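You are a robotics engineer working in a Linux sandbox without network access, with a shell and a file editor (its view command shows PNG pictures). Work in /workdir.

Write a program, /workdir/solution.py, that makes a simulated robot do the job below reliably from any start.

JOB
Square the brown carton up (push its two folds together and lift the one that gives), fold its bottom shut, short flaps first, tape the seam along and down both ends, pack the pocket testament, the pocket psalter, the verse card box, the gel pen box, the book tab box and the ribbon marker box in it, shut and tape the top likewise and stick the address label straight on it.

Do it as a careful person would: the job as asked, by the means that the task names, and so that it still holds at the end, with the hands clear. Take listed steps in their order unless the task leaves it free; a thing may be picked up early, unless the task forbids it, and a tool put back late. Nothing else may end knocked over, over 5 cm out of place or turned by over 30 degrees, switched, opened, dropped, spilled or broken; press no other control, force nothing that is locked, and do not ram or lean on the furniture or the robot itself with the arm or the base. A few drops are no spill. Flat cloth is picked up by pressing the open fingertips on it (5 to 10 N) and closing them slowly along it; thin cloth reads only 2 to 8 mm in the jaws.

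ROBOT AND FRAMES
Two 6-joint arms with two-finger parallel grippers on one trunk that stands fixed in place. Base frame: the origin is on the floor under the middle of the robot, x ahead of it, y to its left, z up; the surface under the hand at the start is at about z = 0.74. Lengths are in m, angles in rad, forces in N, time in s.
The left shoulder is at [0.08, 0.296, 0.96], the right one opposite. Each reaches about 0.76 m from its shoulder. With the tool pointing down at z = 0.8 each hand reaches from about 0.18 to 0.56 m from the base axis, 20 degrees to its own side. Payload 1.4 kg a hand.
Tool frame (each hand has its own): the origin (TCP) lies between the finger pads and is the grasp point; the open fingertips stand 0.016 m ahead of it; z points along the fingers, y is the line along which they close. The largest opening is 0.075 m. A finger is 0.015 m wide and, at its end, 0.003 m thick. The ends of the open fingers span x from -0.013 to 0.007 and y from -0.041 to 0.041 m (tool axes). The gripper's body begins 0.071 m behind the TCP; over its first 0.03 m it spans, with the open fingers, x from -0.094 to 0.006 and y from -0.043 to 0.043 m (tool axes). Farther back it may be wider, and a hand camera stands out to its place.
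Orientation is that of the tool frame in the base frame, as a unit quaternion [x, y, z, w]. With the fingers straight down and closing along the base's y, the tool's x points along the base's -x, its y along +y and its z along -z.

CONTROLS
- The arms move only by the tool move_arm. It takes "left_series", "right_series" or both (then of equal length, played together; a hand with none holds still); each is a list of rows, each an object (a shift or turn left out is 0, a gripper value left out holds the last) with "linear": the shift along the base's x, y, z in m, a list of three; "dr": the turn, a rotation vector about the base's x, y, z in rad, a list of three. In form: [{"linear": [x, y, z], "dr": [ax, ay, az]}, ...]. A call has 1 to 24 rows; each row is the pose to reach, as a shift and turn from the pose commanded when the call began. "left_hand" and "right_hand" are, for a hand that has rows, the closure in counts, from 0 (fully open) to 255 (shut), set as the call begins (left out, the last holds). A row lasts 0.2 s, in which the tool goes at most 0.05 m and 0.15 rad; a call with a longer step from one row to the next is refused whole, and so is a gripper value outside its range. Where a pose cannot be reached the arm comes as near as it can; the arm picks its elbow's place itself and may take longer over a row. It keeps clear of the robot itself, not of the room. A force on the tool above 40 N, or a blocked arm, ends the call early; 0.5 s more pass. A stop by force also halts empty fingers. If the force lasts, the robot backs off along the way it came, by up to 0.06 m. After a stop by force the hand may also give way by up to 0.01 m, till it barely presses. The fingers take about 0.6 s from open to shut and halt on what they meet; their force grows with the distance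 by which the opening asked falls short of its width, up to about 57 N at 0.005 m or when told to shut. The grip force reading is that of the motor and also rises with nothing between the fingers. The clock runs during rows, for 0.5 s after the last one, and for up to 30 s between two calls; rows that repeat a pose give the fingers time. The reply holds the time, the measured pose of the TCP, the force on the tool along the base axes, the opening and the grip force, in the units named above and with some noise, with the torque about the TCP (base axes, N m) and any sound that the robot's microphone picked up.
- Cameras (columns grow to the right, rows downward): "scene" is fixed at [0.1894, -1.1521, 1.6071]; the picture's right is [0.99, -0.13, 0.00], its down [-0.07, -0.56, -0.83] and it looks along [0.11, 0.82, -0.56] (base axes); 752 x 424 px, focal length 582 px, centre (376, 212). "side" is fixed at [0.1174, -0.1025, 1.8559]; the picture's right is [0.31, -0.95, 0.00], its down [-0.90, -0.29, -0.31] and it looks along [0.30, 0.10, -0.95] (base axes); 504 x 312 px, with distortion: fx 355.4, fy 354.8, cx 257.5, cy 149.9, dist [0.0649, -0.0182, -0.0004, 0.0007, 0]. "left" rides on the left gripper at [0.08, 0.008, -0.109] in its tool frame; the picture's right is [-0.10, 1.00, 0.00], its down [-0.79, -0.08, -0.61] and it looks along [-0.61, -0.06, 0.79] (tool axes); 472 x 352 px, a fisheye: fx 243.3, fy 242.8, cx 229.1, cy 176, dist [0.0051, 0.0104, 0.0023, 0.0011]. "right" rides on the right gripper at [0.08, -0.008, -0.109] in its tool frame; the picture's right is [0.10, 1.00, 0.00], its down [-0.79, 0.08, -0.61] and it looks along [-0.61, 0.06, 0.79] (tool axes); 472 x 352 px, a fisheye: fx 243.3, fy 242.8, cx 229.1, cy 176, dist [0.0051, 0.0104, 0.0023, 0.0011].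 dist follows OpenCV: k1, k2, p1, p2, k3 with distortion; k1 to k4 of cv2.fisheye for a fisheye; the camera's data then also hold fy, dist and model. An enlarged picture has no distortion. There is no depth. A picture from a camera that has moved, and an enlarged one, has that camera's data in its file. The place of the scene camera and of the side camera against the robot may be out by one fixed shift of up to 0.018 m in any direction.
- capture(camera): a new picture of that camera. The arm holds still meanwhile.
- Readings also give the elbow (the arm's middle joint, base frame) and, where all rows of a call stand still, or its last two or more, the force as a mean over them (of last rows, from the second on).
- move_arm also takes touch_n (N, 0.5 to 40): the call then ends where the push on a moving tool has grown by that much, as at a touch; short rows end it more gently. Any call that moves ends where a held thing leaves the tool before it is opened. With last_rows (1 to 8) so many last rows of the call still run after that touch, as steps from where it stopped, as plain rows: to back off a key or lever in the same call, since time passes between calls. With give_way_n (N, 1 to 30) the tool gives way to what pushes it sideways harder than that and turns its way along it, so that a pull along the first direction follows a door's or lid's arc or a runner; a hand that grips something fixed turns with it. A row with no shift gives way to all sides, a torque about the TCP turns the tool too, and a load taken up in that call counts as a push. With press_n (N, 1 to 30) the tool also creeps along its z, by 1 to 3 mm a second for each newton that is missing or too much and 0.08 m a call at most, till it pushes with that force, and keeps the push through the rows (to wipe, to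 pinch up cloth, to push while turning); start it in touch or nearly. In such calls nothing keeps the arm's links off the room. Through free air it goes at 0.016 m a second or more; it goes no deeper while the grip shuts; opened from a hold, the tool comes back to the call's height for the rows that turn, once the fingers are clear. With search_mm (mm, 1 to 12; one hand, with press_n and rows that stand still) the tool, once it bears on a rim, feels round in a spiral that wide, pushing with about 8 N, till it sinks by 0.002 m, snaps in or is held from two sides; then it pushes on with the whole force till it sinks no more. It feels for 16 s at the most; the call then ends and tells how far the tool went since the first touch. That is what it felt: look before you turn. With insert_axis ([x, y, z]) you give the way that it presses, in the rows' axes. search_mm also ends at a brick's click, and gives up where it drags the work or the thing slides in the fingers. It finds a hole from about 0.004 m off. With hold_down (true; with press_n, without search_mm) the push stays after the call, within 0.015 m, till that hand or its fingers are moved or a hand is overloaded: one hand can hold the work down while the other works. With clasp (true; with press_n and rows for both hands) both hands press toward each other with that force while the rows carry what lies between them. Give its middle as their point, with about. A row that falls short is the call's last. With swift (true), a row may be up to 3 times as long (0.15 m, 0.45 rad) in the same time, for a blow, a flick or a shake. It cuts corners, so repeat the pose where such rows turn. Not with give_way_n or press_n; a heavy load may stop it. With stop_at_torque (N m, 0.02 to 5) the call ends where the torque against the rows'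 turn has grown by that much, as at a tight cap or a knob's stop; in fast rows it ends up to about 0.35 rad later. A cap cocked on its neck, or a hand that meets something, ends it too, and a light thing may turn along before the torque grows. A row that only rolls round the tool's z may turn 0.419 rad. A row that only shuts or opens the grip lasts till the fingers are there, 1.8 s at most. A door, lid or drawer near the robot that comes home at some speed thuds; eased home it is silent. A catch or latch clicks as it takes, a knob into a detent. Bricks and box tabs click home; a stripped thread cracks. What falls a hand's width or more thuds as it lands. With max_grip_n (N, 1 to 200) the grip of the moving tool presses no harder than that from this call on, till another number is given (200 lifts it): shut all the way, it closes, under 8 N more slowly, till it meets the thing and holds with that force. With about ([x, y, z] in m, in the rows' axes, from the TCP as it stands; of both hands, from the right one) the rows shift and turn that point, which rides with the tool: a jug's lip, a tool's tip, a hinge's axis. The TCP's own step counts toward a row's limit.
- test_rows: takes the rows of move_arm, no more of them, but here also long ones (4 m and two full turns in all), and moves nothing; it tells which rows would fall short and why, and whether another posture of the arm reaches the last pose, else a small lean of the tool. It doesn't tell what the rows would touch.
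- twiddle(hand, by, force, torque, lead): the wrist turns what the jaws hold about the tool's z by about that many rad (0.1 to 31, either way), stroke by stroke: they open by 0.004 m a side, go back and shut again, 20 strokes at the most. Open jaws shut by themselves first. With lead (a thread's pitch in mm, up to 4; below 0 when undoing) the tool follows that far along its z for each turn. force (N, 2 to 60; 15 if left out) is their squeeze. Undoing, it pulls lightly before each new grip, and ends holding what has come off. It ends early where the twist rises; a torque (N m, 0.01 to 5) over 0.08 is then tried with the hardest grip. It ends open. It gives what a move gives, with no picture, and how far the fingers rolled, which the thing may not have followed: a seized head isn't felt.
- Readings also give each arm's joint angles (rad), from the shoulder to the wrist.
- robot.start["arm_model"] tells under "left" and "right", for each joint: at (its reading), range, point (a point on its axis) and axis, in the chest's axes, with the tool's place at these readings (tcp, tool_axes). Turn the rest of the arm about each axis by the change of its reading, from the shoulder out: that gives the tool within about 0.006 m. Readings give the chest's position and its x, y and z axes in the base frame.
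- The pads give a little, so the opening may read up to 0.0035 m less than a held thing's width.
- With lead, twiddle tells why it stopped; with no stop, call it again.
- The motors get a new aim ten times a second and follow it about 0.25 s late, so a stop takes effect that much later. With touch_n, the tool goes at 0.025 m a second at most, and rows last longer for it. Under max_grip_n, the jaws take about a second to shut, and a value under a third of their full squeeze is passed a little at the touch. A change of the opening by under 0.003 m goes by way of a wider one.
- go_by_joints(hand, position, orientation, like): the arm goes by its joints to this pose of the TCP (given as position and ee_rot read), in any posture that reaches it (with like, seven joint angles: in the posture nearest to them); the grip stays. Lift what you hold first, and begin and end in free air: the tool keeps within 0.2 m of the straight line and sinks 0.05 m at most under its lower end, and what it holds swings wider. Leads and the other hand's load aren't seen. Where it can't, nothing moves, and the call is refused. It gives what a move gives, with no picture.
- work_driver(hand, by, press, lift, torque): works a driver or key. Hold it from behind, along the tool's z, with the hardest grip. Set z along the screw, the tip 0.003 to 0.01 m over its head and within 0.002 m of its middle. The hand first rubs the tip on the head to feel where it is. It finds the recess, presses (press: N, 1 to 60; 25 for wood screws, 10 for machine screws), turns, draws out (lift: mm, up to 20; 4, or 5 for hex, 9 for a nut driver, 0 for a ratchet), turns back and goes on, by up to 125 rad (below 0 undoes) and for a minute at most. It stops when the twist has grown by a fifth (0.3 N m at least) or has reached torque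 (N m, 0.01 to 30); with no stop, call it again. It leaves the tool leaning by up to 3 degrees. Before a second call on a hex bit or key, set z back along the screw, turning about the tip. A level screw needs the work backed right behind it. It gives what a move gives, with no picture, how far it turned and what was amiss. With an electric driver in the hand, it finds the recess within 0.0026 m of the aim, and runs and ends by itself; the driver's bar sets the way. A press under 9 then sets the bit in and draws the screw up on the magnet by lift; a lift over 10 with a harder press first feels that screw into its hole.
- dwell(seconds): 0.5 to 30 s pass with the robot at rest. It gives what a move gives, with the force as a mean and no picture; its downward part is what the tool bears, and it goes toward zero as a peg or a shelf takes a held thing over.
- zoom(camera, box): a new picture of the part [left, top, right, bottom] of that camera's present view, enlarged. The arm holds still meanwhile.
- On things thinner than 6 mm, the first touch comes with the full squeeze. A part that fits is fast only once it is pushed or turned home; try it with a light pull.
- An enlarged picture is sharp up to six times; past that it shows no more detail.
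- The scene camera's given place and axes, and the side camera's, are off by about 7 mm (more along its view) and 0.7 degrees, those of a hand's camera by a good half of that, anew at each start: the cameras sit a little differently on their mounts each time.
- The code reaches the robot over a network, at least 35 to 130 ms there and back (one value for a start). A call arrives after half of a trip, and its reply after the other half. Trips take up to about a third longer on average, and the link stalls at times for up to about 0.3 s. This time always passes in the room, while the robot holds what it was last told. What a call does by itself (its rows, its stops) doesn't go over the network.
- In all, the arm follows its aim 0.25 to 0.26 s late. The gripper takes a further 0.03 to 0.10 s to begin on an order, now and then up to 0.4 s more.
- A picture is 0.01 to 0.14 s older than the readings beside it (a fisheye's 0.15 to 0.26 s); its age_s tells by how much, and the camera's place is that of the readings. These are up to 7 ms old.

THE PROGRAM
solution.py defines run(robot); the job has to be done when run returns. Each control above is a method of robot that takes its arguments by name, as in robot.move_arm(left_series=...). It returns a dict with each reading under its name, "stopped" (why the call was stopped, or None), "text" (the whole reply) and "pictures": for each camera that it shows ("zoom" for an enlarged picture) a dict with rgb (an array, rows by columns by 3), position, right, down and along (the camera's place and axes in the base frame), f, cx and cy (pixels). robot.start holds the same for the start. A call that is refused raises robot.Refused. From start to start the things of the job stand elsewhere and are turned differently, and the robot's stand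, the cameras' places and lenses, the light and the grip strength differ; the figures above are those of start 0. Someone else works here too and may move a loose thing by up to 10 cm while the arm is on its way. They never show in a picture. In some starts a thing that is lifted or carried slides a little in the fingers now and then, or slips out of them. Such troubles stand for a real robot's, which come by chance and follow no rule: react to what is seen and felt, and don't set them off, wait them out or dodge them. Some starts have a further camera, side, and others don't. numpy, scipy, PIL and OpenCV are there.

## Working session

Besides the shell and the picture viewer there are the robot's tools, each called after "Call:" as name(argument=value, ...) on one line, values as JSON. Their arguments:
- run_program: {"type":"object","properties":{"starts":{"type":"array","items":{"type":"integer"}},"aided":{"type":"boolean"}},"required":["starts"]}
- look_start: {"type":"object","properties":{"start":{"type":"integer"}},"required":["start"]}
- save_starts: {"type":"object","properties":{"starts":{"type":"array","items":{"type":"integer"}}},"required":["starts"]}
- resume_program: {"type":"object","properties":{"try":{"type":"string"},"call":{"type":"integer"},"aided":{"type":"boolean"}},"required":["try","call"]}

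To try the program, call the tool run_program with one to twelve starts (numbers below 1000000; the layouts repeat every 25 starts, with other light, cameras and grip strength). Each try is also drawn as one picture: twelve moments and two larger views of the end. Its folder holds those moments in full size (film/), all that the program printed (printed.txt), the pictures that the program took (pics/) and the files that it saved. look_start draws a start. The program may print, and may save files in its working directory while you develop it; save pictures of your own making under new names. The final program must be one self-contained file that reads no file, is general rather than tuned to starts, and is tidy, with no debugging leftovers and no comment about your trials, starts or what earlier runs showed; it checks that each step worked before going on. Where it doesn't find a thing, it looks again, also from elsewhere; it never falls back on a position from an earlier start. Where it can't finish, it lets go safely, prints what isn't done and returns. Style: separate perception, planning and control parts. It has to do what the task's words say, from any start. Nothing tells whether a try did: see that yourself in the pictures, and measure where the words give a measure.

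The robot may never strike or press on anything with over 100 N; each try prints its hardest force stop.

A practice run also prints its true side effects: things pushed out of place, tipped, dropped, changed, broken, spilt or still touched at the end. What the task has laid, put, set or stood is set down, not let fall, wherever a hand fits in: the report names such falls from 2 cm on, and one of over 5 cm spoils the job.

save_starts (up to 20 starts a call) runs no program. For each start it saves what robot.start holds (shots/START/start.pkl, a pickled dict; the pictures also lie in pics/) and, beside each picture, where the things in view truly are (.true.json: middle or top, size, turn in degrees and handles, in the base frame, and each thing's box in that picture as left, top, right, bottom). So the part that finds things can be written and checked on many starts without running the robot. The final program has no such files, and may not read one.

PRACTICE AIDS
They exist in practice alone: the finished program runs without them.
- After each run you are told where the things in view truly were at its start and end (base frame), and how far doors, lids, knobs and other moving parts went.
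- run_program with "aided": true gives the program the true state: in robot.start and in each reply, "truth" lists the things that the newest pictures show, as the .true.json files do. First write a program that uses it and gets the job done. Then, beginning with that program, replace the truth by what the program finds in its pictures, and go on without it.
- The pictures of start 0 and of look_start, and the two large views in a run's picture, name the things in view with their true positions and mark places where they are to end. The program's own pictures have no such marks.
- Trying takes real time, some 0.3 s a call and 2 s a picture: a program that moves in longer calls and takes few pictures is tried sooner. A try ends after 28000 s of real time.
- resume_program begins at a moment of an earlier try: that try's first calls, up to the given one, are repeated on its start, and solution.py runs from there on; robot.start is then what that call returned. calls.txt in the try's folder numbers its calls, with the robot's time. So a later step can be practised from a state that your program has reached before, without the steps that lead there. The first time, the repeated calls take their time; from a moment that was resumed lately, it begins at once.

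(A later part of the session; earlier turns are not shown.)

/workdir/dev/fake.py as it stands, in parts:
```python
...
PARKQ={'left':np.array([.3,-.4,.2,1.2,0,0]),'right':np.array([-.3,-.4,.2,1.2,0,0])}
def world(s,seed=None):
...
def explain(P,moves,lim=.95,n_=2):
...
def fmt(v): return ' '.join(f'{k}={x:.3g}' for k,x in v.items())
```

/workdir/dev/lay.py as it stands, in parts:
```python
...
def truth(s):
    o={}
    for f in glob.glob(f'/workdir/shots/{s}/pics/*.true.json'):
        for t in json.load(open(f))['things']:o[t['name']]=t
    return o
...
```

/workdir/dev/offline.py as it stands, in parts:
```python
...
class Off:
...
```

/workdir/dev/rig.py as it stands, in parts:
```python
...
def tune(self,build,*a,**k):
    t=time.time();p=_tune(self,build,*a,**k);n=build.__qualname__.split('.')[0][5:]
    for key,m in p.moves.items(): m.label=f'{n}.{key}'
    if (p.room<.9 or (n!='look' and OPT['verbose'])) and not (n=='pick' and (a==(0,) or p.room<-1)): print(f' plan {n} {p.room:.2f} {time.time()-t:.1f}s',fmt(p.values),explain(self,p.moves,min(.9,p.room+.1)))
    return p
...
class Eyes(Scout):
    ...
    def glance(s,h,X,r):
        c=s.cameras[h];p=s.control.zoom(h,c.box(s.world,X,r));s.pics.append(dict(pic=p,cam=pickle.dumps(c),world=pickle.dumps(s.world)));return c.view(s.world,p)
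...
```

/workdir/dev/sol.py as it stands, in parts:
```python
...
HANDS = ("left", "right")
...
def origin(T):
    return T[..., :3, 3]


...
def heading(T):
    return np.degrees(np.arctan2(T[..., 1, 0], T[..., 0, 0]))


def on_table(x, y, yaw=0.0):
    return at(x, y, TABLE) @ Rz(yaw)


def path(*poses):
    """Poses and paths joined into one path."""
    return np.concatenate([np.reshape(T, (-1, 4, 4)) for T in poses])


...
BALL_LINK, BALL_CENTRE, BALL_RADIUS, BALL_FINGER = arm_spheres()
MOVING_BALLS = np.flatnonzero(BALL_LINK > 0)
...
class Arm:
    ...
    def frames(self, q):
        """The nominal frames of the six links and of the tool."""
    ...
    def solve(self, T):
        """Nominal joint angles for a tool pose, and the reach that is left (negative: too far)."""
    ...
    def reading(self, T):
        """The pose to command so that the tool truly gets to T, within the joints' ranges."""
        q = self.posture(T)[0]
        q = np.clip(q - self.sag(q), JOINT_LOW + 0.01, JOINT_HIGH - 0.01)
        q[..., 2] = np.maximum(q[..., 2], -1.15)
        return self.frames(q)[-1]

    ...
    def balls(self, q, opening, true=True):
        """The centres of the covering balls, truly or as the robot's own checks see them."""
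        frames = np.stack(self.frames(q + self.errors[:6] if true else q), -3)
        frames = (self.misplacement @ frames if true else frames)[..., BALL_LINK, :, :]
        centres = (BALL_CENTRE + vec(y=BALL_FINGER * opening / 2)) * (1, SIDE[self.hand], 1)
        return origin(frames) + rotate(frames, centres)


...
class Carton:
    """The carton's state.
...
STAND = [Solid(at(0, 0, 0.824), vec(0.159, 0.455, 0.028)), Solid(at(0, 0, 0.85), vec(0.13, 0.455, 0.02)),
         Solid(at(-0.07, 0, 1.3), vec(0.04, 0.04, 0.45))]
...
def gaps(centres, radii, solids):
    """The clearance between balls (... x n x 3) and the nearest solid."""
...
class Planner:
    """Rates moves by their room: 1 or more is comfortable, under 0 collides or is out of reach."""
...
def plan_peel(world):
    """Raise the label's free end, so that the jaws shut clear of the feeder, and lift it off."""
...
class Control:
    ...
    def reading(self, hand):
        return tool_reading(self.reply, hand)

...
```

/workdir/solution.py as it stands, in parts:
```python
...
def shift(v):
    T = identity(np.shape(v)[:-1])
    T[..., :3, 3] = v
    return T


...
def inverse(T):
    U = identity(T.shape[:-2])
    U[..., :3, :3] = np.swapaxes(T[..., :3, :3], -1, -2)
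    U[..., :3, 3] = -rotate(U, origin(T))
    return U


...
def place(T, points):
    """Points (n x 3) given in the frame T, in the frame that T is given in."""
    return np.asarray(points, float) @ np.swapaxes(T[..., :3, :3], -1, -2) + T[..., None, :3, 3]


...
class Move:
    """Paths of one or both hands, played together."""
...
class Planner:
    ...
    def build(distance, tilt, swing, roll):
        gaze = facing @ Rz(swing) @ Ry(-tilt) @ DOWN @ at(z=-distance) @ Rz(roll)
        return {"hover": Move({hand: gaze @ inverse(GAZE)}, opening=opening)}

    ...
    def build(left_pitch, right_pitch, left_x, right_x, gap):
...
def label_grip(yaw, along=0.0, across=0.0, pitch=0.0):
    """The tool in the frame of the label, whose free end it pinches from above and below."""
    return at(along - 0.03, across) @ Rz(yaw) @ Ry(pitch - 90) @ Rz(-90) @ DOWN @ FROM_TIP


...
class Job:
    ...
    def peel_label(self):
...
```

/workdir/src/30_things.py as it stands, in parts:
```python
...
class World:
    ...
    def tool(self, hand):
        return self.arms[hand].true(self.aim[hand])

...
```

```bash
cd /workdir; python3 - <<'E'
from PIL import Image,ImageDraw
import glob
S=[538,544,545,546,547,548,549,550,551,552,553,554]
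W=Image.new('RGB',(4*380,3*380))
for i,s in enumerate(S):
    f=sorted(glob.glob(f'runs/109_start{s}/film/*'))[-1]
    im=Image.open(f).crop((200,90,480,370)).resize((380,380),Image.LANCZOS);ImageDraw.Draw(im).text((4,4),str(s),fill=(255,255,0));W.paste(im,(i%4*380,i//4*380))
W.save('view/ends109.png')
E
grep -n "^def laying" -A52 src/56_plan_goods.py; cat dev/xtest.py | head -40; cat tools/sol
```

```text
208:def laying(spot, pinch, back, z):
209-    """The right hand, with the label sloping down from it to the spot; pinch: the arguments of label_grip."""
210-    yaw, along, across = pinch
211-    slope = spot @ at(0, along - 0.03 - np.asarray(back), z) @ Rx(-32 / cos(yaw)) @ Rz(90)
212-    return {"right": slope @ label_grip(yaw, 0.03, across)}
213-
214-
215-def plan_peel(world):
216-    """Raise the label's free end, so that the jaws shut clear of the feeder, and lift it off."""
217-    work = dict(touch=("feeder", "carton"))
218-
219-    def build(pitch, yaw):
220-        def pinch(x, z):
221-            return {"right": world.feeder @ Rz(yaw) @ at(x, 0, z) @ Rz(-yaw) @ label_grip(yaw, pitch=pitch)}
222-
223-        return {"hover": Move(pinch(-0.04, 0.04), opening={"right": 0.031}),
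224-                "enter": Move(pinch([-0.04, 0], 0), 0.01, 2, **work),
225-                "raise": Move(pinch(0.01 * sin(pitch), 0.01 * cos(pitch) + np.array([0, 0.005])), 0.005, 1, **work),
226-                "peel": Move(pinch([0, 0.01, 0, 0], [0.02, 0.045, 0.08, 0.13]), 0.006, **work),
227-                "later": Move(laying(label_spots(world)[0], (yaw, 0, 0), [0, 0.055], [0.09, 0.045]), **work)}
228-
229-    planner = Planner(world)
230-    plans = (planner.tune(build, pitch=(30, 25, 48), yaw=(0, *yaws)) for yaws in ((-40, 0), (0, 40)))
231-    return max(plans, key=lambda plan: plan.room)
232-
233-
234-def on_label(world, spot, lean, forward, along, z, force):
235-    """The left hand's parted fingertips across the label."""
236-    tool = spot @ at(0, along, z) @ Rz(forward) @ Rx(-lean) @ Rz(-90) @ DOWN @ FROM_TIP
237-    return {"left": world.arms["left"].pressing(tool, vec(z=-np.asarray(force)))}
238-
239-
240-def plan_label(world, pinch):
241-    """Lay the label along a long flap, far end first; the left hand pins that end."""
242-    work = dict(touch=("carton",), ignore=("packed",))
243-
244-    def tuned(middle):
245-        def build(y, lean, forward):
246-            spot = middle @ at(y=y)
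247-            lay, press = partial(laying, spot, pinch), partial(on_label, world, spot, lean, forward)
248-            return {"hover": Move({**lay(-0.015, 0.09), **press(0.13, 0.06, 0)}, opening={"left": 0.036}),
249-                    "lay": Move(lay([-0.015, -0.005, 0], [0.045, 0.025, 0.005]), 0.007, 1, **work),
250-                    "pin": Move(press(0.036, [0.03, 0.003], [0, 9]), 0.01, 1, **work),
251-                    "open": Move(lay(0, 0.016), rest=3, opening={"right": 0.025}, **work),
252-                    "out": Move(lay([0.045, 0.055, 0.075], [0.025, 0.045, 0.07]), 0.008, **work),
253-                    "free": Move(press(0.036, [0.015, 0.06], 0), 0.015, **work)}
254-
255-        return Planner(world).tune(build, y=(0, -0.035, 0.01), lean=(45, 30, 60), forward=(0, -10, 30))
256-
257-    return first_good(map(tuned, label_spots(world)), lambda plan: plan.room, 0.2)
258-
259-
260-def plan_dab(world, label):
import rig
from rig import *
def run(robot):
    job=rig.run(robot,upto=0);w,c,s=job.world,job.control,job.scout;R=c.robot
    def tr(n):t=R.truth[n];return f"{n} {t['centre']} y{t['yaw']} t{t['tilt']}"
    try:
        job.peel_label();s.glance('right',origin(c.tool('right')),.1)
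        L=c.tool('right')@inverse(label_grip(*job.pinch));print('LABEL',tr('address label'),(1e3*place(inverse(L),[origin(job.S@shift(R.truth['address label']['centre']))])[0]).round())
    except Setback as e:print('LABEL',e);job.recover()
    first='gel pen box'
    for name in (first,['ribbon marker box','verse card box'][int(R.truth['address label']['centre'][0]*1e3)%2]):
        try:
            job.draw_near(name);print('NEAR',tr(name))
            p=plan_pick(w,name);c.play(c.begin(p)['lower']);W=ITEMS[name][1];f=.011
            T=w.tool('left');way=T[:3,1]*np.sign(T[:3,1]@(GOODS_MIDDLE-origin(T)))
            c.play(Move({'left':shift(np.outer([f-.002,f+.018,f+.75*W+.01,f+.75*W],way)+vec(z=np.array([-.003,.012,.8*W,.09])))@T},.006,ignore=(name,)))
            s.find_item(name);print('FLIPPED',tr(name))
            def again():job.draw_near(name);print('NOW',tr(name));job.pick(name)
            Dev.TRIES=2;g=w.items[name]
            if job.attempt('pick',again):print('PICKED');job.put_back();w.items[name]=g
        except Setback as e:print('ITEM',e);job.recover()
#!/bin/bash
# sol 'args': writes a dev solution.py and rebuilds
/workdir/tools/build; printf "import sys; sys.path.insert(0,'/workdir/dev')\nimport rig\ndef run(robot): rig.run(robot,$1)\n" > /workdir/solution.py
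```

View /workdir/view/ends109.png

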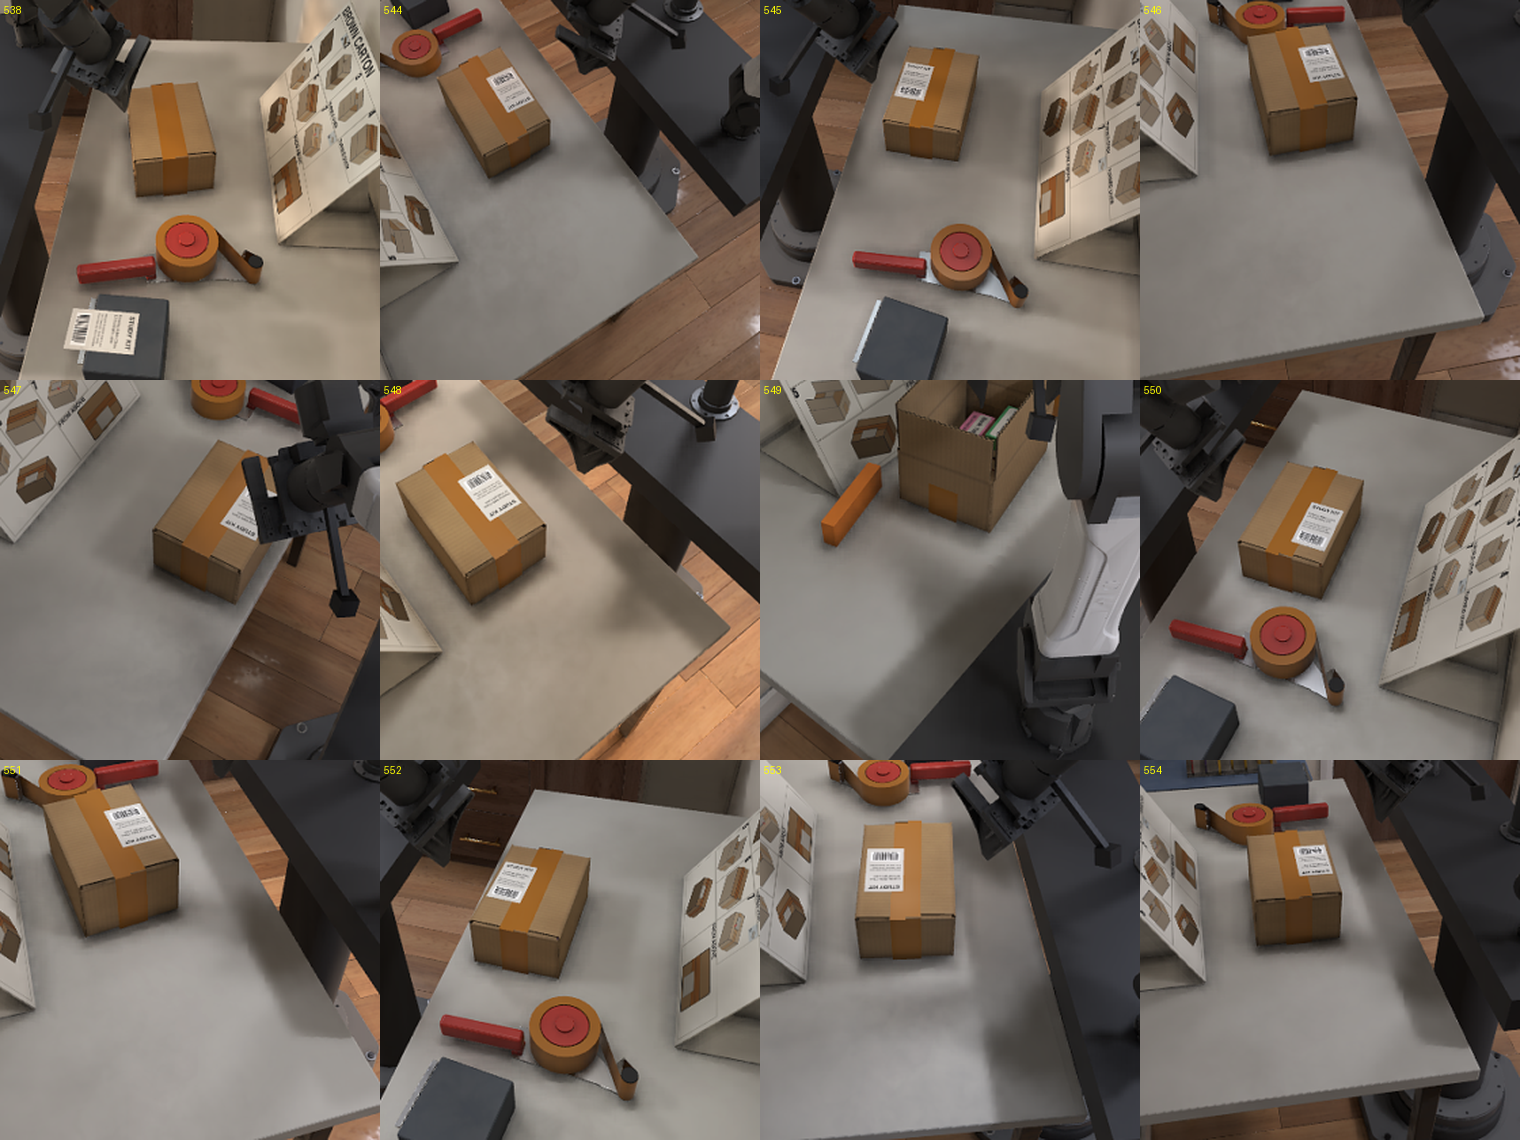

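```bash
cd /workdir && OMP_NUM_THREADS=1 timeout 60 tools/py - <<'E'
from offline import *
o=Off('109_start538');w=o.w
w.carton=Carton(on_table(.397,.054,10),3,88,(90,)*4,(90,)*4)
for h in HANDS:w.aim[h]=w.arms[h].frames(PARKQ[h])[-1]
print(origin(w.feeder),heading(w.feeder),np.degrees(w.arms['right'].errors[:6]),w.arms['right'].errors[6:9])
for k in range(2):
    p=plan_peel(w);print(round(p.room,2),fmt(p.values),explain(Planner(w),p.moves,.8,9))
    A=w.arms['right']
    for n in('enter','raise'):
        T=path(p.moves[n].paths['right']);q=A.solve(A.reading(T))[0];g=gaps(A.balls(q,.02,true=False),BALL_RADIUS,STAND)[:,MOVING_BALLS];i=MOVING_BALLS[g[-1].argmin()];print(n,g.min(1),BALL_LINK[i],BALL_CENTRE[i],A.balls(q,.02,true=False)[-1,i])
E
```

```text
109_start538 q 0.5
[ 0.322 -0.4    0.815] -3.0373577091340063 [-0.254 -0.153 -0.52   0.943  2.652 -2.395] [ 0.005 -0.002  0.002]
-0.11 pitch=48 yaw=0 enter:r.free[0]=-0.11(body/stand)
enter [-0.001  0.03 ] 6 [-0.083  0.035 -0.08 ] [ 0.198 -0.47   0.86 ]
raise [0.039 0.04 ] 6 [-0.083  0.035 -0.08 ] [ 0.205 -0.47   0.871]
-0.11 pitch=48 yaw=-0.0404 enter:r.free[0]=-0.11(body/stand)
enter [-0.001  0.03 ] 6 [-0.083  0.035 -0.08 ] [ 0.198 -0.47   0.86 ]
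raise [0.039 0.04 ] 6 [-0.083  0.035 -0.08 ] [ 0.205 -0.47   0.871]
```

```bash
cd /workdir && tools/ed <<'E'
sub('56','''    def build(pitch, yaw):
        def pinch(x, z):''','''    def build(pitch, yaw, run_up):
        def pinch(x, z):''')
sub('56','''Move(pinch(-0.04, 0.04), opening''','''Move(pinch(-run_up, 0.04), opening''')
sub('56','''Move(pinch([-0.04, 0], 0), 0.01''','''Move(pinch([-run_up, 0], 0), 0.01''')
sub('56','''    plans = (planner.tune(build, pitch=(30, 25, 48), yaw=(0, *yaws)) for yaws in ((-40, 0), (0, 40)))
''','''    plans = (planner.tune(build, pitch=(30, 25, 48), yaw=(0, *yaws), run_up=(0.04, 0.023, 0.04))
             for yaws in ((-40, 0), (0, 40)))
''')
E
tools/build; grep -n "^def label_solids" -A3 src/30_things.py; cat > /tmp/pl.py <<'E'
import sys;sys.path.insert(0,'/workdir/dev')
from fake import *
import solution_109 as old
for s in (13,1,0,4,24,3,15,14,12,23)[int(sys.argv[1])::2]:
    w=world(s,s);x,y,_=origin(w.carton.ground);w.items={}
    w.carton=Carton(on_table(.41,max(min(-.03,y-.01),min(y-.1,.02)),3),3,89,(90,)*4,(90,)*4)
    print(s,*(f'| {p.room:.2f} {fmt(p.values)}' for p in(old.plan_peel(w),plan_peel(w))),flush=True)
E
export OMP_NUM_THREADS=1; timeout 60 python3 /tmp/pl.py 0 & timeout 60 python3 /tmp/pl.py 1; wait
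cat > dev/xpeel.py <<'E'
import rig
from rig import *
def run(robot):
    job=rig.run(robot,upto=0);w,c,s=job.world,job.control,job.scout;R=c.robot
    try:
        job.peel_label();s.glance('right',origin(c.tool('right')),.1);t=R.truth['address label']
        L=c.tool('right')@inverse(label_grip(*job.pinch));print('LABEL',t['centre'],(1e3*place(inverse(L),[origin(job.S@shift(t['centre']))])[0]).round(),job.pinch.round())
    except Setback as e:print('LABEL',e)
E
printf "import sys; sys.path.insert(0,'/workdir/dev')\nfrom xpeel import run\n" > solution.py
```

```text
135:def label_solids(label):
136-    """The label, its length along x."""
137-    return [Solid(label, vec(0.05, 0.031, 0.0002), "white", "sheet")]
138-
13 | 0.28 pitch=48 yaw=21.4 | 0.74 pitch=48 yaw=21.2 run_up=0.029
1 | 0.78 pitch=48 yaw=19.8 | 0.88 pitch=45.1 yaw=19.7 run_up=0.0342
4 | 0.12 pitch=48 yaw=21.2 | 0.66 pitch=48 yaw=21 run_up=0.0261
0 | 0.81 pitch=48 yaw=19.9 | 0.82 pitch=48 yaw=19.7 run_up=0.0389
3 | 0.96 pitch=45.6 yaw=18.1 | 0.89 pitch=35.1 yaw=18.2 run_up=0.04
24 | 0.69 pitch=48 yaw=-5.19 | 0.75 pitch=48 yaw=-4.91 run_up=0.0369
14 | 0.99 pitch=40.9 yaw=-3.68 | 1.65 pitch=48 yaw=0 run_up=0.0368
23 | 1.34 pitch=33.5 yaw=4.51 | 1.13 pitch=30 yaw=3.62 run_up=0.04
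15 | 0.33 pitch=48 yaw=22.9 | 0.72 pitch=48 yaw=22.7 run_up=0.0297
12 | 1.21 pitch=42 yaw=0 | 1.60 pitch=36.2 yaw=7.44 run_up=0.0365
```

Call:
run_program(starts=[538,13,38,554,29,540,551,537], aided=true)

```text
start 538: the program ran to its end; ended at 168 s after 90 calls; force stops 0; side effects: kit label is still touched; picture: runs/110_start538/film.png
truly, at the start (base frame, m): brown carton middle [0.395, 0.111, 0.742], turned -94.0 degrees; pocket testament middle [0.243, 0.28, 0.752], turned 162.0 degrees; brown carton inside top [0.351, 0.114, 0.818], turned -94.0 degrees; pocket psalter middle [0.279, 0.417, 0.749], turned -129.0 degrees; verse card box middle [0.39, 0.291, 0.752], turned 17.0 degrees; gel pen box middle [0.496, 0.354, 0.751], turned 11.0 degrees; book tab box middle [0.392, 0.405, 0.75], turned 89.0 degrees; ribbon marker box middle [0.623, 0.419, 0.75], turned 168.0 degrees; address label middle [0.324, -0.387, 0.815], turned -92.0 degrees; brown carton back bottom flap middle [0.298, -0.033, 0.751], turned to 0.0 degrees (shut 90.0, open 0.0); brown carton right bottom flap middle [0.299, -0.068, 0.744], turned to -0.0 degrees (shut 90.0, open 0.0); brown carton front bottom flap middle [0.307, 0.117, 0.742], turned to 0.0 degrees (shut 90.0, open 0.0); brown carton back wall middle [0.386, -0.038, 0.751], turned to 178.0 degrees (shut 90.0, open 0.0); brown carton left bottom flap middle [0.313, 0.151, 0.748], turned to 0.0 degrees (shut 90.0, open 0.0); brown carton right wall middle [0.384, -0.074, 0.744], turned to 2.0 degrees (shut 90.0, open 0.0); brown carton left wall middle [0.398, 0.146, 0.748], turned to 2.0 degrees (shut 90.0, open 0.0)
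truly, at the end (base frame, m): brown carton middle [0.395, 0.111, 0.742], turned -94.0 degrees; pocket testament middle [0.243, 0.28, 0.752], turned 162.0 degrees; brown carton inside top [0.351, 0.114, 0.818], turned -94.0 degrees; pocket psalter middle [0.279, 0.417, 0.749], turned -129.0 degrees; verse card box middle [0.39, 0.291, 0.752], turned 17.0 degrees; gel pen box middle [0.496, 0.354, 0.751], turned 11.0 degrees; book tab box middle [0.392, 0.405, 0.75], turned 89.0 degrees; ribbon marker box middle [0.623, 0.419, 0.75], turned 168.0 degrees; address label middle [0.314, -0.385, 0.913], turned -80.0 degrees; label feeder middle [0.357, -0.388, 0.777], turned -92.0 degrees; brown carton left top flap middle [0.482, 0.141, 0.748], turned to 0.0 degrees (shut 90.0, open 0.0); short wall panel middle [0.377, -0.583, 0.783], turned -90.0 degrees; brown carton left wall middle [0.398, 0.146, 0.748], turned to 2.0 degrees (shut 90.0, open 0.0); long wall panel middle [0.412, -0.583, 0.783], turned -90.0 degrees; brown carton front top flap middle [0.484, 0.106, 0.742], turned to 0.0 degrees (shut 90.0, open 0.0); red tape gun middle [0.408, -0.219, 0.769], turned 10.0 degrees
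truly, parts that move: brown carton back bottom flap turns from 90 (shut) to 0 (open) degrees: 0 at the start, 0 to 0 on the way, 0 at the end; brown carton right bottom flap turns from 90 (shut) to 0 (open) degrees: -0 at the start, -0 to -0 on the way, -0 at the end; brown carton front bottom flap turns from 90 (shut) to 0 (open) degrees: 0 at the start, 0 to 0 on the way, 0 at the end; brown carton back wall turns from 90 (shut) to 0 (open) degrees: 178 at the start, 178 to 178 on the way, 178 at the end; brown carton left bottom flap turns from 90 (shut) to 0 (open) degrees: 0 at the start, 0 to 0 on the way, 0 at the end; brown carton right wall turns from 90 (shut) to 0 (open) degrees: 2 at the start, 2 to 2 on the way, 2 at the end; brown carton left wall turns from 90 (shut) to 0 (open) degrees: 2 at the start, 2 to 2 on the way, 2 at the end; brown carton left top flap turns from 90 (shut) to 0 (open) degrees: 0 at the start, 0 to 0 on the way, 0 at the end

start 13: the program ran to its end; ended at 161 s after 90 calls; force stops 0; side effects: kit label is still touched; picture: runs/110_start13/film.png
truly, at the start (base frame, m): brown carton middle [0.395, 0.111, 0.742], turned -94.0 degrees; pocket testament middle [0.243, 0.28, 0.752], turned 162.0 degrees; brown carton inside top [0.351, 0.114, 0.818], turned -94.0 degrees; pocket psalter middle [0.279, 0.417, 0.749], turned -129.0 degrees; verse card box middle [0.39, 0.291, 0.752], turned 17.0 degrees; gel pen box middle [0.496, 0.354, 0.751], turned 11.0 degrees; book tab box middle [0.392, 0.405, 0.75], turned 89.0 degrees; ribbon marker box middle [0.623, 0.419, 0.75], turned 168.0 degrees; address label middle [0.324, -0.387, 0.815], turned -92.0 degrees; brown carton back bottom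 flap middle [0.298, -0.033, 0.751], turned to 0.0 degrees (shut 90.0, open 0.0); brown carton front bottom flap middle [0.307, 0.117, 0.742], turned to 0.0 degrees (shut 90.0, open 0.0); brown carton right bottom flap middle [0.299, -0.068, 0.744], turned to -0.0 degrees (shut 90.0, open 0.0); brown carton left bottom flap middle [0.313, 0.151, 0.748], turned to 0.0 degrees (shut 90.0, open 0.0); brown carton back wall middle [0.386, -0.038, 0.751], turned to 178.0 degrees (shut 90.0, open 0.0); brown carton right wall middle [0.384, -0.074, 0.744], turned to 2.0 degrees (shut 90.0, open 0.0); brown carton left wall middle [0.398, 0.146, 0.748], turned to 2.0 degrees (shut 90.0, open 0.0)
truly, at the end (base frame, m): brown carton middle [0.395, 0.111, 0.742], turned -94.0 degrees; pocket testament middle [0.243, 0.28, 0.752], turned 162.0 degrees; brown carton inside top [0.351, 0.114, 0.818], turned -94.0 degrees; pocket psalter middle [0.279, 0.417, 0.749], turned -129.0 degrees; verse card box middle [0.39, 0.291, 0.752], turned 17.0 degrees; gel pen box middle [0.496, 0.354, 0.751], turned 11.0 degrees; book tab box middle [0.392, 0.405, 0.75], turned 89.0 degrees; ribbon marker box middle [0.623, 0.419, 0.75], turned 168.0 degrees; address label middle [0.311, -0.391, 0.919], turned -77.0 degrees; label feeder middle [0.357, -0.388, 0.777], turned -92.0 degrees; short wall panel middle [0.377, -0.583, 0.783], turned -90.0 degrees; brown carton left top flap middle [0.482, 0.141, 0.748], turned to 0.0 degrees (shut 90.0, open 0.0); brown carton left wall middle [0.398, 0.146, 0.748], turned to 2.0 degrees (shut 90.0, open 0.0); long wall panel middle [0.412, -0.583, 0.783], turned -90.0 degrees; brown carton front top flap middle [0.484, 0.106, 0.742], turned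 to 0.0 degrees (shut 90.0, open 0.0); red tape gun middle [0.408, -0.219, 0.769], turned 10.0 degrees
truly, parts that move: brown carton back bottom flap turns from 90 (shut) to 0 (open) degrees: 0 at the start, 0 to 0 on the way, 0 at the end; brown carton front bottom flap turns from 90 (shut) to 0 (open) degrees: 0 at the start, 0 to 0 on the way, 0 at the end; brown carton right bottom flap turns from 90 (shut) to 0 (open) degrees: -0 at the start, -0 to -0 on the way, -0 at the end; brown carton left bottom flap turns from 90 (shut) to 0 (open) degrees: 0 at the start, 0 to 0 on the way, 0 at the end; brown carton back wall turns from 90 (shut) to 0 (open) degrees: 178 at the start, 178 to 178 on the way, 178 at the end; brown carton right wall turns from 90 (shut) to 0 (open) degrees: 2 at the start, 2 to 2 on the way, 2 at the end; brown carton left wall turns from 90 (shut) to 0 (open) degrees: 2 at the start, 2 to 2 on the way, 2 at the end; brown carton left top flap turns from 90 (shut) to 0 (open) degrees: 0 at the start, 0 to 0 on the way, 0 at the end

start 38: the program ran to its end; ended at 166 s after 90 calls; force stops 0; side effects: kit label is still touched; picture: runs/110_start38/film.png
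truly, at the start (base frame, m): brown carton middle [0.395, 0.111, 0.742], turned -94.0 degrees; pocket testament middle [0.243, 0.28, 0.752], turned 162.0 degrees; brown carton inside top [0.351, 0.114, 0.818], turned -94.0 degrees; pocket psalter middle [0.279, 0.417, 0.749], turned -129.0 degrees; verse card box middle [0.39, 0.291, 0.752], turned 17.0 degrees; gel pen box middle [0.496, 0.354, 0.751], turned 11.0 degrees; book tab box middle [0.392, 0.405, 0.75], turned 89.0 degrees; ribbon marker box middle [0.623, 0.419, 0.75], turned 168.0 degrees; address label middle [0.324, -0.387, 0.815], turned -92.0 degrees; brown carton back bottom flap middle [0.298, -0.033, 0.751], turned to 0.0 degrees (shut 90.0, open 0.0); brown carton back wall middle [0.386, -0.038, 0.751], turned to 178.0 degrees (shut 90.0, open 0.0); brown carton front bottom flap middle [0.307, 0.117, 0.742], turned to 0.0 degrees (shut 90.0, open 0.0); brown carton left bottom flap middle [0.313, 0.151, 0.748], turned to 0.0 degrees (shut 90.0, open 0.0); brown carton left wall middle [0.398, 0.146, 0.748], turned to 2.0 degrees (shut 90.0, open 0.0); brown carton back top flap middle [0.475, -0.044, 0.751], turned to 0.0 degrees (shut 90.0, open 0.0); brown carton front top flap middle [0.484, 0.106, 0.742], turned to 0.0 degrees (shut 90.0, open 0.0)
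truly, at the end (base frame, m): brown carton middle [0.395, 0.111, 0.742], turned -94.0 degrees; pocket testament middle [0.243, 0.28, 0.752], turned 162.0 degrees; brown carton inside top [0.351, 0.114, 0.818], turned -94.0 degrees; pocket psalter middle [0.279, 0.417, 0.749], turned -129.0 degrees; verse card box middle [0.39, 0.291, 0.752], turned 17.0 degrees; gel pen box middle [0.496, 0.354, 0.751], turned 11.0 degrees; book tab box middle [0.392, 0.405, 0.75], turned 89.0 degrees; ribbon marker box middle [0.623, 0.419, 0.75], turned 168.0 degrees; address label middle [0.322, -0.386, 0.904], turned -83.0 degrees; label feeder middle [0.357, -0.388, 0.777], turned -92.0 degrees; short wall panel middle [0.377, -0.583, 0.783], turned -90.0 degrees; brown carton left top flap middle [0.482, 0.141, 0.748], turned to 0.0 degrees (shut 90.0, open 0.0); brown carton left wall middle [0.398, 0.146, 0.748], turned to 2.0 degrees (shut 90.0, open 0.0); long wall panel middle [0.412, -0.583, 0.783], turned -90.0 degrees; brown carton front top flap middle [0.484, 0.106, 0.742], turned to 0.0 degrees (shut 90.0, open 0.0); red tape gun middle [0.408, -0.219, 0.769], turned 10.0 degrees
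truly, parts that move: brown carton back bottom flap turns from 90 (shut) to 0 (open) degrees: 0 at the start, 0 to 0 on the way, 0 at the end; brown carton back wall turns from 90 (shut) to 0 (open) degrees: 178 at the start, 178 to 178 on the way, 178 at the end; brown carton front bottom flap turns from 90 (shut) to 0 (open) degrees: 0 at the start, 0 to 0 on the way, 0 at the end; brown carton left bottom flap turns from 90 (shut) to 0 (open) degrees: 0 at the start, 0 to 0 on the way, 0 at the end; brown carton left wall turns from 90 (shut) to 0 (open) degrees: 2 at the start, 2 to 2 on the way, 2 at the end; brown carton back top flap turns from 90 (shut) to 0 (open) degrees: 0 at the start, 0 to 0 on the way, 0 at the end; brown carton front top flap turns from 90 (shut) to 0 (open) degrees: 0 at the start, 0 to 0 on the way, 0 at the end; brown carton left top flap turns from 90 (shut) to 0 (open) degrees: 0 at the start, 0 to 0 on the way, 0 at the end

start 554: the program ran to its end; ended at 162 s after 89 calls; force stops 0; side effects: kit label is still touched; picture: runs/110_start554/film.png
truly, at the start (base frame, m): brown carton middle [0.387, 0.07, 0.742], turned -90.0 degrees; pocket testament middle [0.297, 0.255, 0.752], turned -87.0 degrees; brown carton inside top [0.342, 0.07, 0.818], turned -90.0 degrees; pocket psalter middle [0.25, 0.361, 0.749], turned -111.0 degrees; verse card box middle [0.409, 0.355, 0.752], turned -36.0 degrees; gel pen box middle [0.519, 0.295, 0.751], turned 179.0 degrees; book tab box middle [0.69, 0.284, 0.75], turned 89.0 degrees; ribbon marker box middle [0.592, 0.285, 0.75], turned -178.0 degrees; address label middle [0.335, -0.425, 0.815], turned -90.0 degrees; brown carton back bottom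 flap middle [0.298, -0.08, 0.751], turned to 0.0 degrees (shut 90.0, open 0.0); brown carton back wall middle [0.387, -0.08, 0.751], turned to 178.0 degrees (shut 90.0, open 0.0); brown carton front bottom flap middle [0.298, 0.07, 0.742], turned to 0.0 degrees (shut 90.0, open 0.0); brown carton left bottom flap middle [0.302, 0.105, 0.748], turned to 0.0 degrees (shut 90.0, open 0.0); brown carton left wall middle [0.387, 0.105, 0.748], turned to 2.0 degrees (shut 90.0, open 0.0); brown carton back top flap middle [0.476, -0.08, 0.751], turned to 0.0 degrees (shut 90.0, open 0.0); brown carton front top flap middle [0.476, 0.07, 0.742], turned to 0.0 degrees (shut 90.0, open 0.0)
truly, at the end (base frame, m): brown carton middle [0.387, 0.07, 0.742], turned -90.0 degrees; pocket testament middle [0.297, 0.255, 0.752], turned -87.0 degrees; brown carton inside top [0.342, 0.07, 0.818], turned -90.0 degrees; pocket psalter middle [0.25, 0.361, 0.749], turned -111.0 degrees; verse card box middle [0.409, 0.355, 0.752], turned -36.0 degrees; gel pen box middle [0.519, 0.295, 0.751], turned 179.0 degrees; book tab box middle [0.69, 0.284, 0.75], turned 89.0 degrees; ribbon marker box middle [0.592, 0.285, 0.75], turned -178.0 degrees; address label middle [0.32, -0.423, 0.919], turned -98.0 degrees; label feeder middle [0.368, -0.425, 0.777], turned -90.0 degrees; short wall panel middle [0.377, -0.633, 0.783], turned -90.0 degrees; red tape gun middle [0.426, -0.282, 0.769], turned 3.0 degrees; brown carton left top flap middle [0.472, 0.105, 0.748], turned to 0.0 degrees (shut 90.0, open 0.0); long wall panel middle [0.412, -0.633, 0.783], turned -90.0 degrees; brown carton left wall middle [0.387, 0.105, 0.748], turned to 2.0 degrees (shut 90.0, open 0.0); end wall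 panel middle [0.447, -0.633, 0.783], turned -90.0 degrees
truly, parts that move: brown carton back bottom flap turns from 90 (shut) to 0 (open) degrees: 0 at the start, 0 to 0 on the way, 0 at the end; brown carton back wall turns from 90 (shut) to 0 (open) degrees: 178 at the start, 178 to 178 on the way, 178 at the end; brown carton front bottom flap turns from 90 (shut) to 0 (open) degrees: 0 at the start, 0 to 0 on the way, 0 at the end; brown carton left bottom flap turns from 90 (shut) to 0 (open) degrees: 0 at the start, 0 to 0 on the way, 0 at the end; brown carton left wall turns from 90 (shut) to 0 (open) degrees: 2 at the start, 2 to 2 on the way, 2 at the end; brown carton back top flap turns from 90 (shut) to 0 (open) degrees: 0 at the start, 0 to 0 on the way, 0 at the end; brown carton front top flap turns from 90 (shut) to 0 (open) degrees: 0 at the start, 0 to 0 on the way, 0 at the end; brown carton left top flap turns from 90 (shut) to 0 (open) degrees: 0 at the start, 0 to 0 on the way, 0 at the end

start 29: the program ran to its end; ended at 157 s after 89 calls; force stops 0; side effects: kit label is still touched; picture: runs/110_start29/film.png
truly, at the start (base frame, m): brown carton middle [0.387, 0.07, 0.742], turned -90.0 degrees; pocket testament middle [0.297, 0.255, 0.752], turned -87.0 degrees; brown carton inside top [0.342, 0.07, 0.818], turned -90.0 degrees; pocket psalter middle [0.25, 0.361, 0.749], turned -111.0 degrees; verse card box middle [0.409, 0.355, 0.752], turned -36.0 degrees; gel pen box middle [0.519, 0.295, 0.751], turned 179.0 degrees; book tab box middle [0.69, 0.284, 0.75], turned 89.0 degrees; ribbon marker box middle [0.592, 0.285, 0.75], turned -178.0 degrees; address label middle [0.335, -0.425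, 0.815], turned -90.0 degrees; brown carton back bottom flap middle [0.298, -0.08, 0.751], turned to 0.0 degrees (shut 90.0, open 0.0); brown carton right bottom flap middle [0.302, -0.115, 0.744], turned to -0.0 degrees (shut 90.0, open 0.0); brown carton front bottom flap middle [0.298, 0.07, 0.742], turned to 0.0 degrees (shut 90.0, open 0.0); brown carton back wall middle [0.387, -0.08, 0.751], turned to 178.0 degrees (shut 90.0, open 0.0); brown carton left bottom flap middle [0.302, 0.105, 0.748], turned to 0.0 degrees (shut 90.0, open 0.0); brown carton right wall middle [0.387, -0.115, 0.744], turned to 2.0 degrees (shut 90.0, open 0.0); brown carton left wall middle [0.387, 0.105, 0.748], turned to 2.0 degrees (shut 90.0, open 0.0)
truly, at the end (base frame, m): brown carton middle [0.387, 0.07, 0.742], turned -90.0 degrees; pocket testament middle [0.297, 0.255, 0.752], turned -87.0 degrees; brown carton inside top [0.342, 0.07, 0.818], turned -90.0 degrees; pocket psalter middle [0.25, 0.361, 0.749], turned -111.0 degrees; verse card box middle [0.409, 0.355, 0.752], turned -36.0 degrees; gel pen box middle [0.519, 0.295, 0.751], turned 179.0 degrees; book tab box middle [0.69, 0.284, 0.75], turned 89.0 degrees; ribbon marker box middle [0.592, 0.285, 0.75], turned -178.0 degrees; address label middle [0.323, -0.426, 0.913], turned -98.0 degrees; label feeder middle [0.368, -0.425, 0.777], turned -90.0 degrees; short wall panel middle [0.377, -0.633, 0.783], turned -90.0 degrees; red tape gun middle [0.426, -0.282, 0.769], turned 3.0 degrees; brown carton left top flap middle [0.472, 0.105, 0.748], turned to 0.0 degrees (shut 90.0, open 0.0); long wall panel middle [0.412, -0.633, 0.783], turned -90.0 degrees; brown carton left wall middle [0.387, 0.105,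 0.748], turned to 2.0 degrees (shut 90.0, open 0.0); end wall panel middle [0.447, -0.633, 0.783], turned -90.0 degrees
truly, parts that move: brown carton back bottom flap turns from 90 (shut) to 0 (open) degrees: 0 at the start, 0 to 0 on the way, 0 at the end; brown carton right bottom flap turns from 90 (shut) to 0 (open) degrees: -0 at the start, -0 to -0 on the way, -0 at the end; brown carton front bottom flap turns from 90 (shut) to 0 (open) degrees: 0 at the start, 0 to 0 on the way, 0 at the end; brown carton back wall turns from 90 (shut) to 0 (open) degrees: 178 at the start, 178 to 178 on the way, 178 at the end; brown carton left bottom flap turns from 90 (shut) to 0 (open) degrees: 0 at the start, 0 to 0 on the way, 0 at the end; brown carton right wall turns from 90 (shut) to 0 (open) degrees: 2 at the start, 2 to 2 on the way, 2 at the end; brown carton left wall turns from 90 (shut) to 0 (open) degrees: 2 at the start, 2 to 2 on the way, 2 at the end; brown carton left top flap turns from 90 (shut) to 0 (open) degrees: 0 at the start, 0 to 0 on the way, 0 at the end

start 540: the program ran to its end; ended at 165 s after 91 calls; force stops 0; side effects: kit label is still touched; picture: runs/110_start540/film.png
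truly, at the start (base frame, m): brown carton middle [0.37, 0.144, 0.742], turned -103.0 degrees; pocket testament middle [0.282, 0.345, 0.752], turned -15.0 degrees; brown carton inside top [0.326, 0.154, 0.818], turned -103.0 degrees; pocket psalter middle [0.308, 0.447, 0.749], turned 76.0 degrees; verse card box middle [0.415, 0.326, 0.752], turned -105.0 degrees; gel pen box middle [0.522, 0.327, 0.751], turned 174.0 degrees; book tab box middle [0.416, 0.426, 0.75], turned 57.0 degrees; ribbon marker box middle [0.622, 0.36, 0.75], turned 98.0 degrees; address label middle [0.346, -0.389, 0.815], turned -88.0 degrees; brown carton back bottom flap middle [0.249, 0.018, 0.751], turned to 0.0 degrees (shut 90.0, open 0.0); brown carton back wall middle [0.335, -0.002, 0.751], turned to 178.0 degrees (shut 90.0, open 0.0); brown carton front bottom flap middle [0.283, 0.164, 0.742], turned to 0.0 degrees (shut 90.0, open 0.0); brown carton back top flap middle [0.422, -0.022, 0.751], turned to 0.0 degrees (shut 90.0, open 0.0); brown carton left bottom flap middle [0.295, 0.198, 0.748], turned to 0.0 degrees (shut 90.0, open 0.0); brown carton left wall middle [0.378, 0.178, 0.748], turned to 2.0 degrees (shut 90.0, open 0.0); brown carton front top flap middle [0.456, 0.124, 0.742], turned to 0.0 degrees (shut 90.0, open 0.0)
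truly, at the end (base frame, m): brown carton middle [0.37, 0.144, 0.742], turned -103.0 degrees; pocket testament middle [0.282, 0.345, 0.752], turned -15.0 degrees; brown carton inside top [0.326, 0.154, 0.818], turned -103.0 degrees; pocket psalter middle [0.308, 0.447, 0.749], turned 76.0 degrees; verse card box middle [0.415, 0.326, 0.752], turned -105.0 degrees; gel pen box middle [0.522, 0.327, 0.751], turned 174.0 degrees; book tab box middle [0.416, 0.426, 0.75], turned 57.0 degrees; ribbon marker box middle [0.622, 0.36, 0.75], turned 98.0 degrees; address label middle [0.33, -0.391, 0.917], turned -88.0 degrees; label feeder middle [0.379, -0.388, 0.777], turned -88.0 degrees; brown carton left top flap middle [0.46, 0.159, 0.748], turned to 0.0 degrees (shut 90.0, open 0.0); short wall panel middle [0.377, -0.583, 0.783], turned -90.0 degrees; brown carton left wall middle [0.378, 0.178, 0.748], turned to 2.0 degrees (shut 90.0, open 0.0); long wall panel middle [0.412, -0.583, 0.783], turned -90.0 degrees; red tape gun middle [0.409, -0.223, 0.769], turned -2.0 degrees; brown carton front top flap middle [0.456, 0.124, 0.742], turned to 0.0 degrees (shut 90.0, open 0.0)
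truly, parts that move: brown carton back bottom flap turns from 90 (shut) to 0 (open) degrees: 0 at the start, 0 to 0 on the way, 0 at the end; brown carton back wall turns from 90 (shut) to 0 (open) degrees: 178 at the start, 178 to 178 on the way, 178 at the end; brown carton front bottom flap turns from 90 (shut) to 0 (open) degrees: 0 at the start, 0 to 0 on the way, 0 at the end; brown carton back top flap turns from 90 (shut) to 0 (open) degrees: 0 at the start, 0 to 0 on the way, 0 at the end; brown carton left bottom flap turns from 90 (shut) to 0 (open) degrees: 0 at the start, 0 to 0 on the way, 0 at the end; brown carton left wall turns from 90 (shut) to 0 (open) degrees: 2 at the start, 2 to 2 on the way, 2 at the end; brown carton front top flap turns from 90 (shut) to 0 (open) degrees: 0 at the start, 0 to 0 on the way, 0 at the end; brown carton left top flap turns from 90 (shut) to 0 (open) degrees: 0 at the start, 0 to 0 on the way, 0 at the end

start 551: the program ran to its end; ended at 154 s after 88 calls; force stops 0; side effects: kit label is still touched; picture: runs/110_start551/film.png
truly, at the start (base frame, m): brown carton middle [0.411, 0.121, 0.742], turned -100.0 degrees; pocket testament middle [0.297, 0.305, 0.752], turned -87.0 degrees; brown carton inside top [0.367, 0.129, 0.818], turned -100.0 degrees; pocket psalter middle [0.307, 0.424, 0.749], turned 6.0 degrees; verse card box middle [0.419, 0.305, 0.752], turned -92.0 degrees; gel pen box middle [0.519, 0.345, 0.751], turned 179.0 degrees; book tab box middle [0.392, 0.42, 0.75], turned 166.0 degrees; ribbon marker box middle [0.605, 0.354, 0.75], turned 163.0 degrees; address label middle [0.335, -0.375, 0.815], turned -90.0 degrees; brown carton back bottom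 flap middle [0.297, -0.011, 0.751], turned to 0.0 degrees (shut 90.0, open 0.0); brown carton right bottom flap middle [0.295, -0.046, 0.744], turned to -0.0 degrees (shut 90.0, open 0.0); brown carton back wall middle [0.385, -0.027, 0.751], turned to 178.0 degrees (shut 90.0, open 0.0); brown carton front bottom flap middle [0.324, 0.136, 0.742], turned to 0.0 degrees (shut 90.0, open 0.0); brown carton right wall middle [0.379, -0.062, 0.744], turned to 2.0 degrees (shut 90.0, open 0.0); brown carton left bottom flap middle [0.334, 0.17, 0.748], turned to 0.0 degrees (shut 90.0, open 0.0); brown carton left wall middle [0.417, 0.155, 0.748], turned to 2.0 degrees (shut 90.0, open 0.0)
truly, at the end (base frame, m): brown carton middle [0.411, 0.121, 0.742], turned -100.0 degrees; pocket testament middle [0.297, 0.305, 0.752], turned -87.0 degrees; brown carton inside top [0.367, 0.129, 0.818], turned -100.0 degrees; pocket psalter middle [0.307, 0.424, 0.749], turned 6.0 degrees; verse card box middle [0.419, 0.305, 0.752], turned -92.0 degrees; gel pen box middle [0.519, 0.345, 0.751], turned 179.0 degrees; book tab box middle [0.392, 0.42, 0.75], turned 166.0 degrees; ribbon marker box middle [0.605, 0.354, 0.75], turned 163.0 degrees; address label middle [0.32, -0.38, 0.918], turned -78.0 degrees; label feeder middle [0.368, -0.375, 0.777], turned -90.0 degrees; brown carton left wall middle [0.417, 0.155, 0.748], turned to 2.0 degrees (shut 90.0, open 0.0); brown carton left top flap middle [0.501, 0.14, 0.748], turned to 0.0 degrees (shut 90.0, open 0.0); short wall panel middle [0.377, -0.583, 0.783], turned -90.0 degrees; red tape gun middle [0.426, -0.232, 0.769], turned 3.0 degrees; brown carton left bottom flap middle [0.334, 0.17, 0.748], turned to 0.0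 degrees (shut 90.0, open 0.0); long wall panel middle [0.412, -0.583, 0.783], turned -90.0 degrees
truly, parts that move: brown carton back bottom flap turns from 90 (shut) to 0 (open) degrees: 0 at the start, 0 to 0 on the way, 0 at the end; brown carton right bottom flap turns from 90 (shut) to 0 (open) degrees: -0 at the start, -0 to -0 on the way, -0 at the end; brown carton back wall turns from 90 (shut) to 0 (open) degrees: 178 at the start, 178 to 178 on the way, 178 at the end; brown carton front bottom flap turns from 90 (shut) to 0 (open) degrees: 0 at the start, 0 to 0 on the way, 0 at the end; brown carton right wall turns from 90 (shut) to 0 (open) degrees: 2 at the start, 2 to 2 on the way, 2 at the end; brown carton left bottom flap turns from 90 (shut) to 0 (open) degrees: 0 at the start, 0 to 0 on the way, 0 at the end; brown carton left wall turns from 90 (shut) to 0 (open) degrees: 2 at the start, 2 to 2 on the way, 2 at the end; brown carton right top flap turns from 90 (shut) to 0 (open) degrees: -0 at the start, -0 to -0 on the way, -0 at the end

start 537: the program ran to its end; ended at 160 s after 90 calls; force stops 0; side effects: kit label is still touched; picture: runs/110_start537/film.png
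truly, at the start (base frame, m): brown carton middle [0.389, 0.088, 0.742], turned -77.0 degrees; pocket testament middle [0.319, 0.254, 0.752], turned -84.0 degrees; brown carton inside top [0.345, 0.078, 0.818], turned -77.0 degrees; pocket psalter middle [0.335, 0.352, 0.749], turned -117.0 degrees; verse card box middle [0.432, 0.259, 0.752], turned -90.0 degrees; gel pen box middle [0.565, 0.36, 0.751], turned -9.0 degrees; book tab box middle [0.471, 0.387, 0.75], turned 179.0 degrees; ribbon marker box middle [0.659, 0.241, 0.75], turned -103.0 degrees; address label middle [0.388, -0.429, 0.815], turned -101.0 degrees; brown carton front bottom flap middle [0.302, 0.068, 0.742], turned to 0.0 degrees (shut 90.0, open 0.0); brown carton left bottom flap middle [0.298, 0.103, 0.748], turned to 0.0 degrees (shut 90.0, open 0.0); brown carton back bottom flap middle [0.336, -0.078, 0.751], turned to 0.0 degrees (shut 90.0, open 0.0); brown carton left wall middle [0.381, 0.122, 0.748], turned to 2.0 degrees (shut 90.0, open 0.0); brown carton right bottom flap middle [0.347, -0.111, 0.744], turned to -0.0 degrees (shut 90.0, open 0.0); brown carton back wall middle [0.422, -0.058, 0.751], turned to 178.0 degrees (shut 90.0, open 0.0); brown carton left top flap middle [0.463, 0.141, 0.748], turned to 0.0 degrees (shut 90.0, open 0.0)
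truly, at the end (base frame, m): brown carton middle [0.389, 0.088, 0.742], turned -77.0 degrees; pocket testament middle [0.319, 0.254, 0.752], turned -84.0 degrees; brown carton inside top [0.345, 0.078, 0.818], turned -77.0 degrees; pocket psalter middle [0.335, 0.352, 0.749], turned -117.0 degrees; verse card box middle [0.432, 0.259, 0.752], turned -90.0 degrees; gel pen box middle [0.565, 0.36, 0.751], turned -9.0 degrees; book tab box middle [0.471, 0.387, 0.75], turned 179.0 degrees; ribbon marker box middle [0.659, 0.241, 0.75], turned -103.0 degrees; address label middle [0.377, -0.428, 0.917], turned -101.0 degrees; label feeder middle [0.42, -0.435, 0.777], turned -101.0 degrees; brown carton left top flap middle [0.463, 0.141, 0.748], turned to 0.0 degrees (shut 90.0, open 0.0); red tape gun middle [0.425, -0.261, 0.769], turned 3.0 degrees; short wall panel middle [0.427, -0.633, 0.783], turned -90.0 degrees; brown carton left wall middle [0.381, 0.122, 0.748], turned to 2.0 degrees (shut 90.0, open 0.0); brown carton front top flap middle [0.475, 0.108, 0.742], turned to 0.0 degrees (shut 90.0, open 0.0); long wall panel middle [0.462, -0.633, 0.783], turned -90.0 degrees
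truly, parts that move: brown carton front bottom flap turns from 90 (shut) to 0 (open) degrees: 0 at the start, 0 to 0 on the way, 0 at the end; brown carton left bottom flap turns from 90 (shut) to 0 (open) degrees: 0 at the start, 0 to 0 on the way, 0 at the end; brown carton back bottom flap turns from 90 (shut) to 0 (open) degrees: 0 at the start, 0 to 0 on the way, 0 at the end; brown carton left wall turns from 90 (shut) to 0 (open) degrees: 2 at the start, 2 to 2 on the way, 2 at the end; brown carton right bottom flap turns from 90 (shut) to 0 (open) degrees: -0 at the start, -0 to -0 on the way, -0 at the end; brown carton back wall turns from 90 (shut) to 0 (open) degrees: 178 at the start, 178 to 178 on the way, 178 at the end; brown carton left top flap turns from 90 (shut) to 0 (open) degrees: 0 at the start, 0 to 0 on the way, 0 at the end; brown carton front top flap turns from 90 (shut) to 0 (open) degrees: 0 at the start, 0 to 0 on the way, 0 at the end
```

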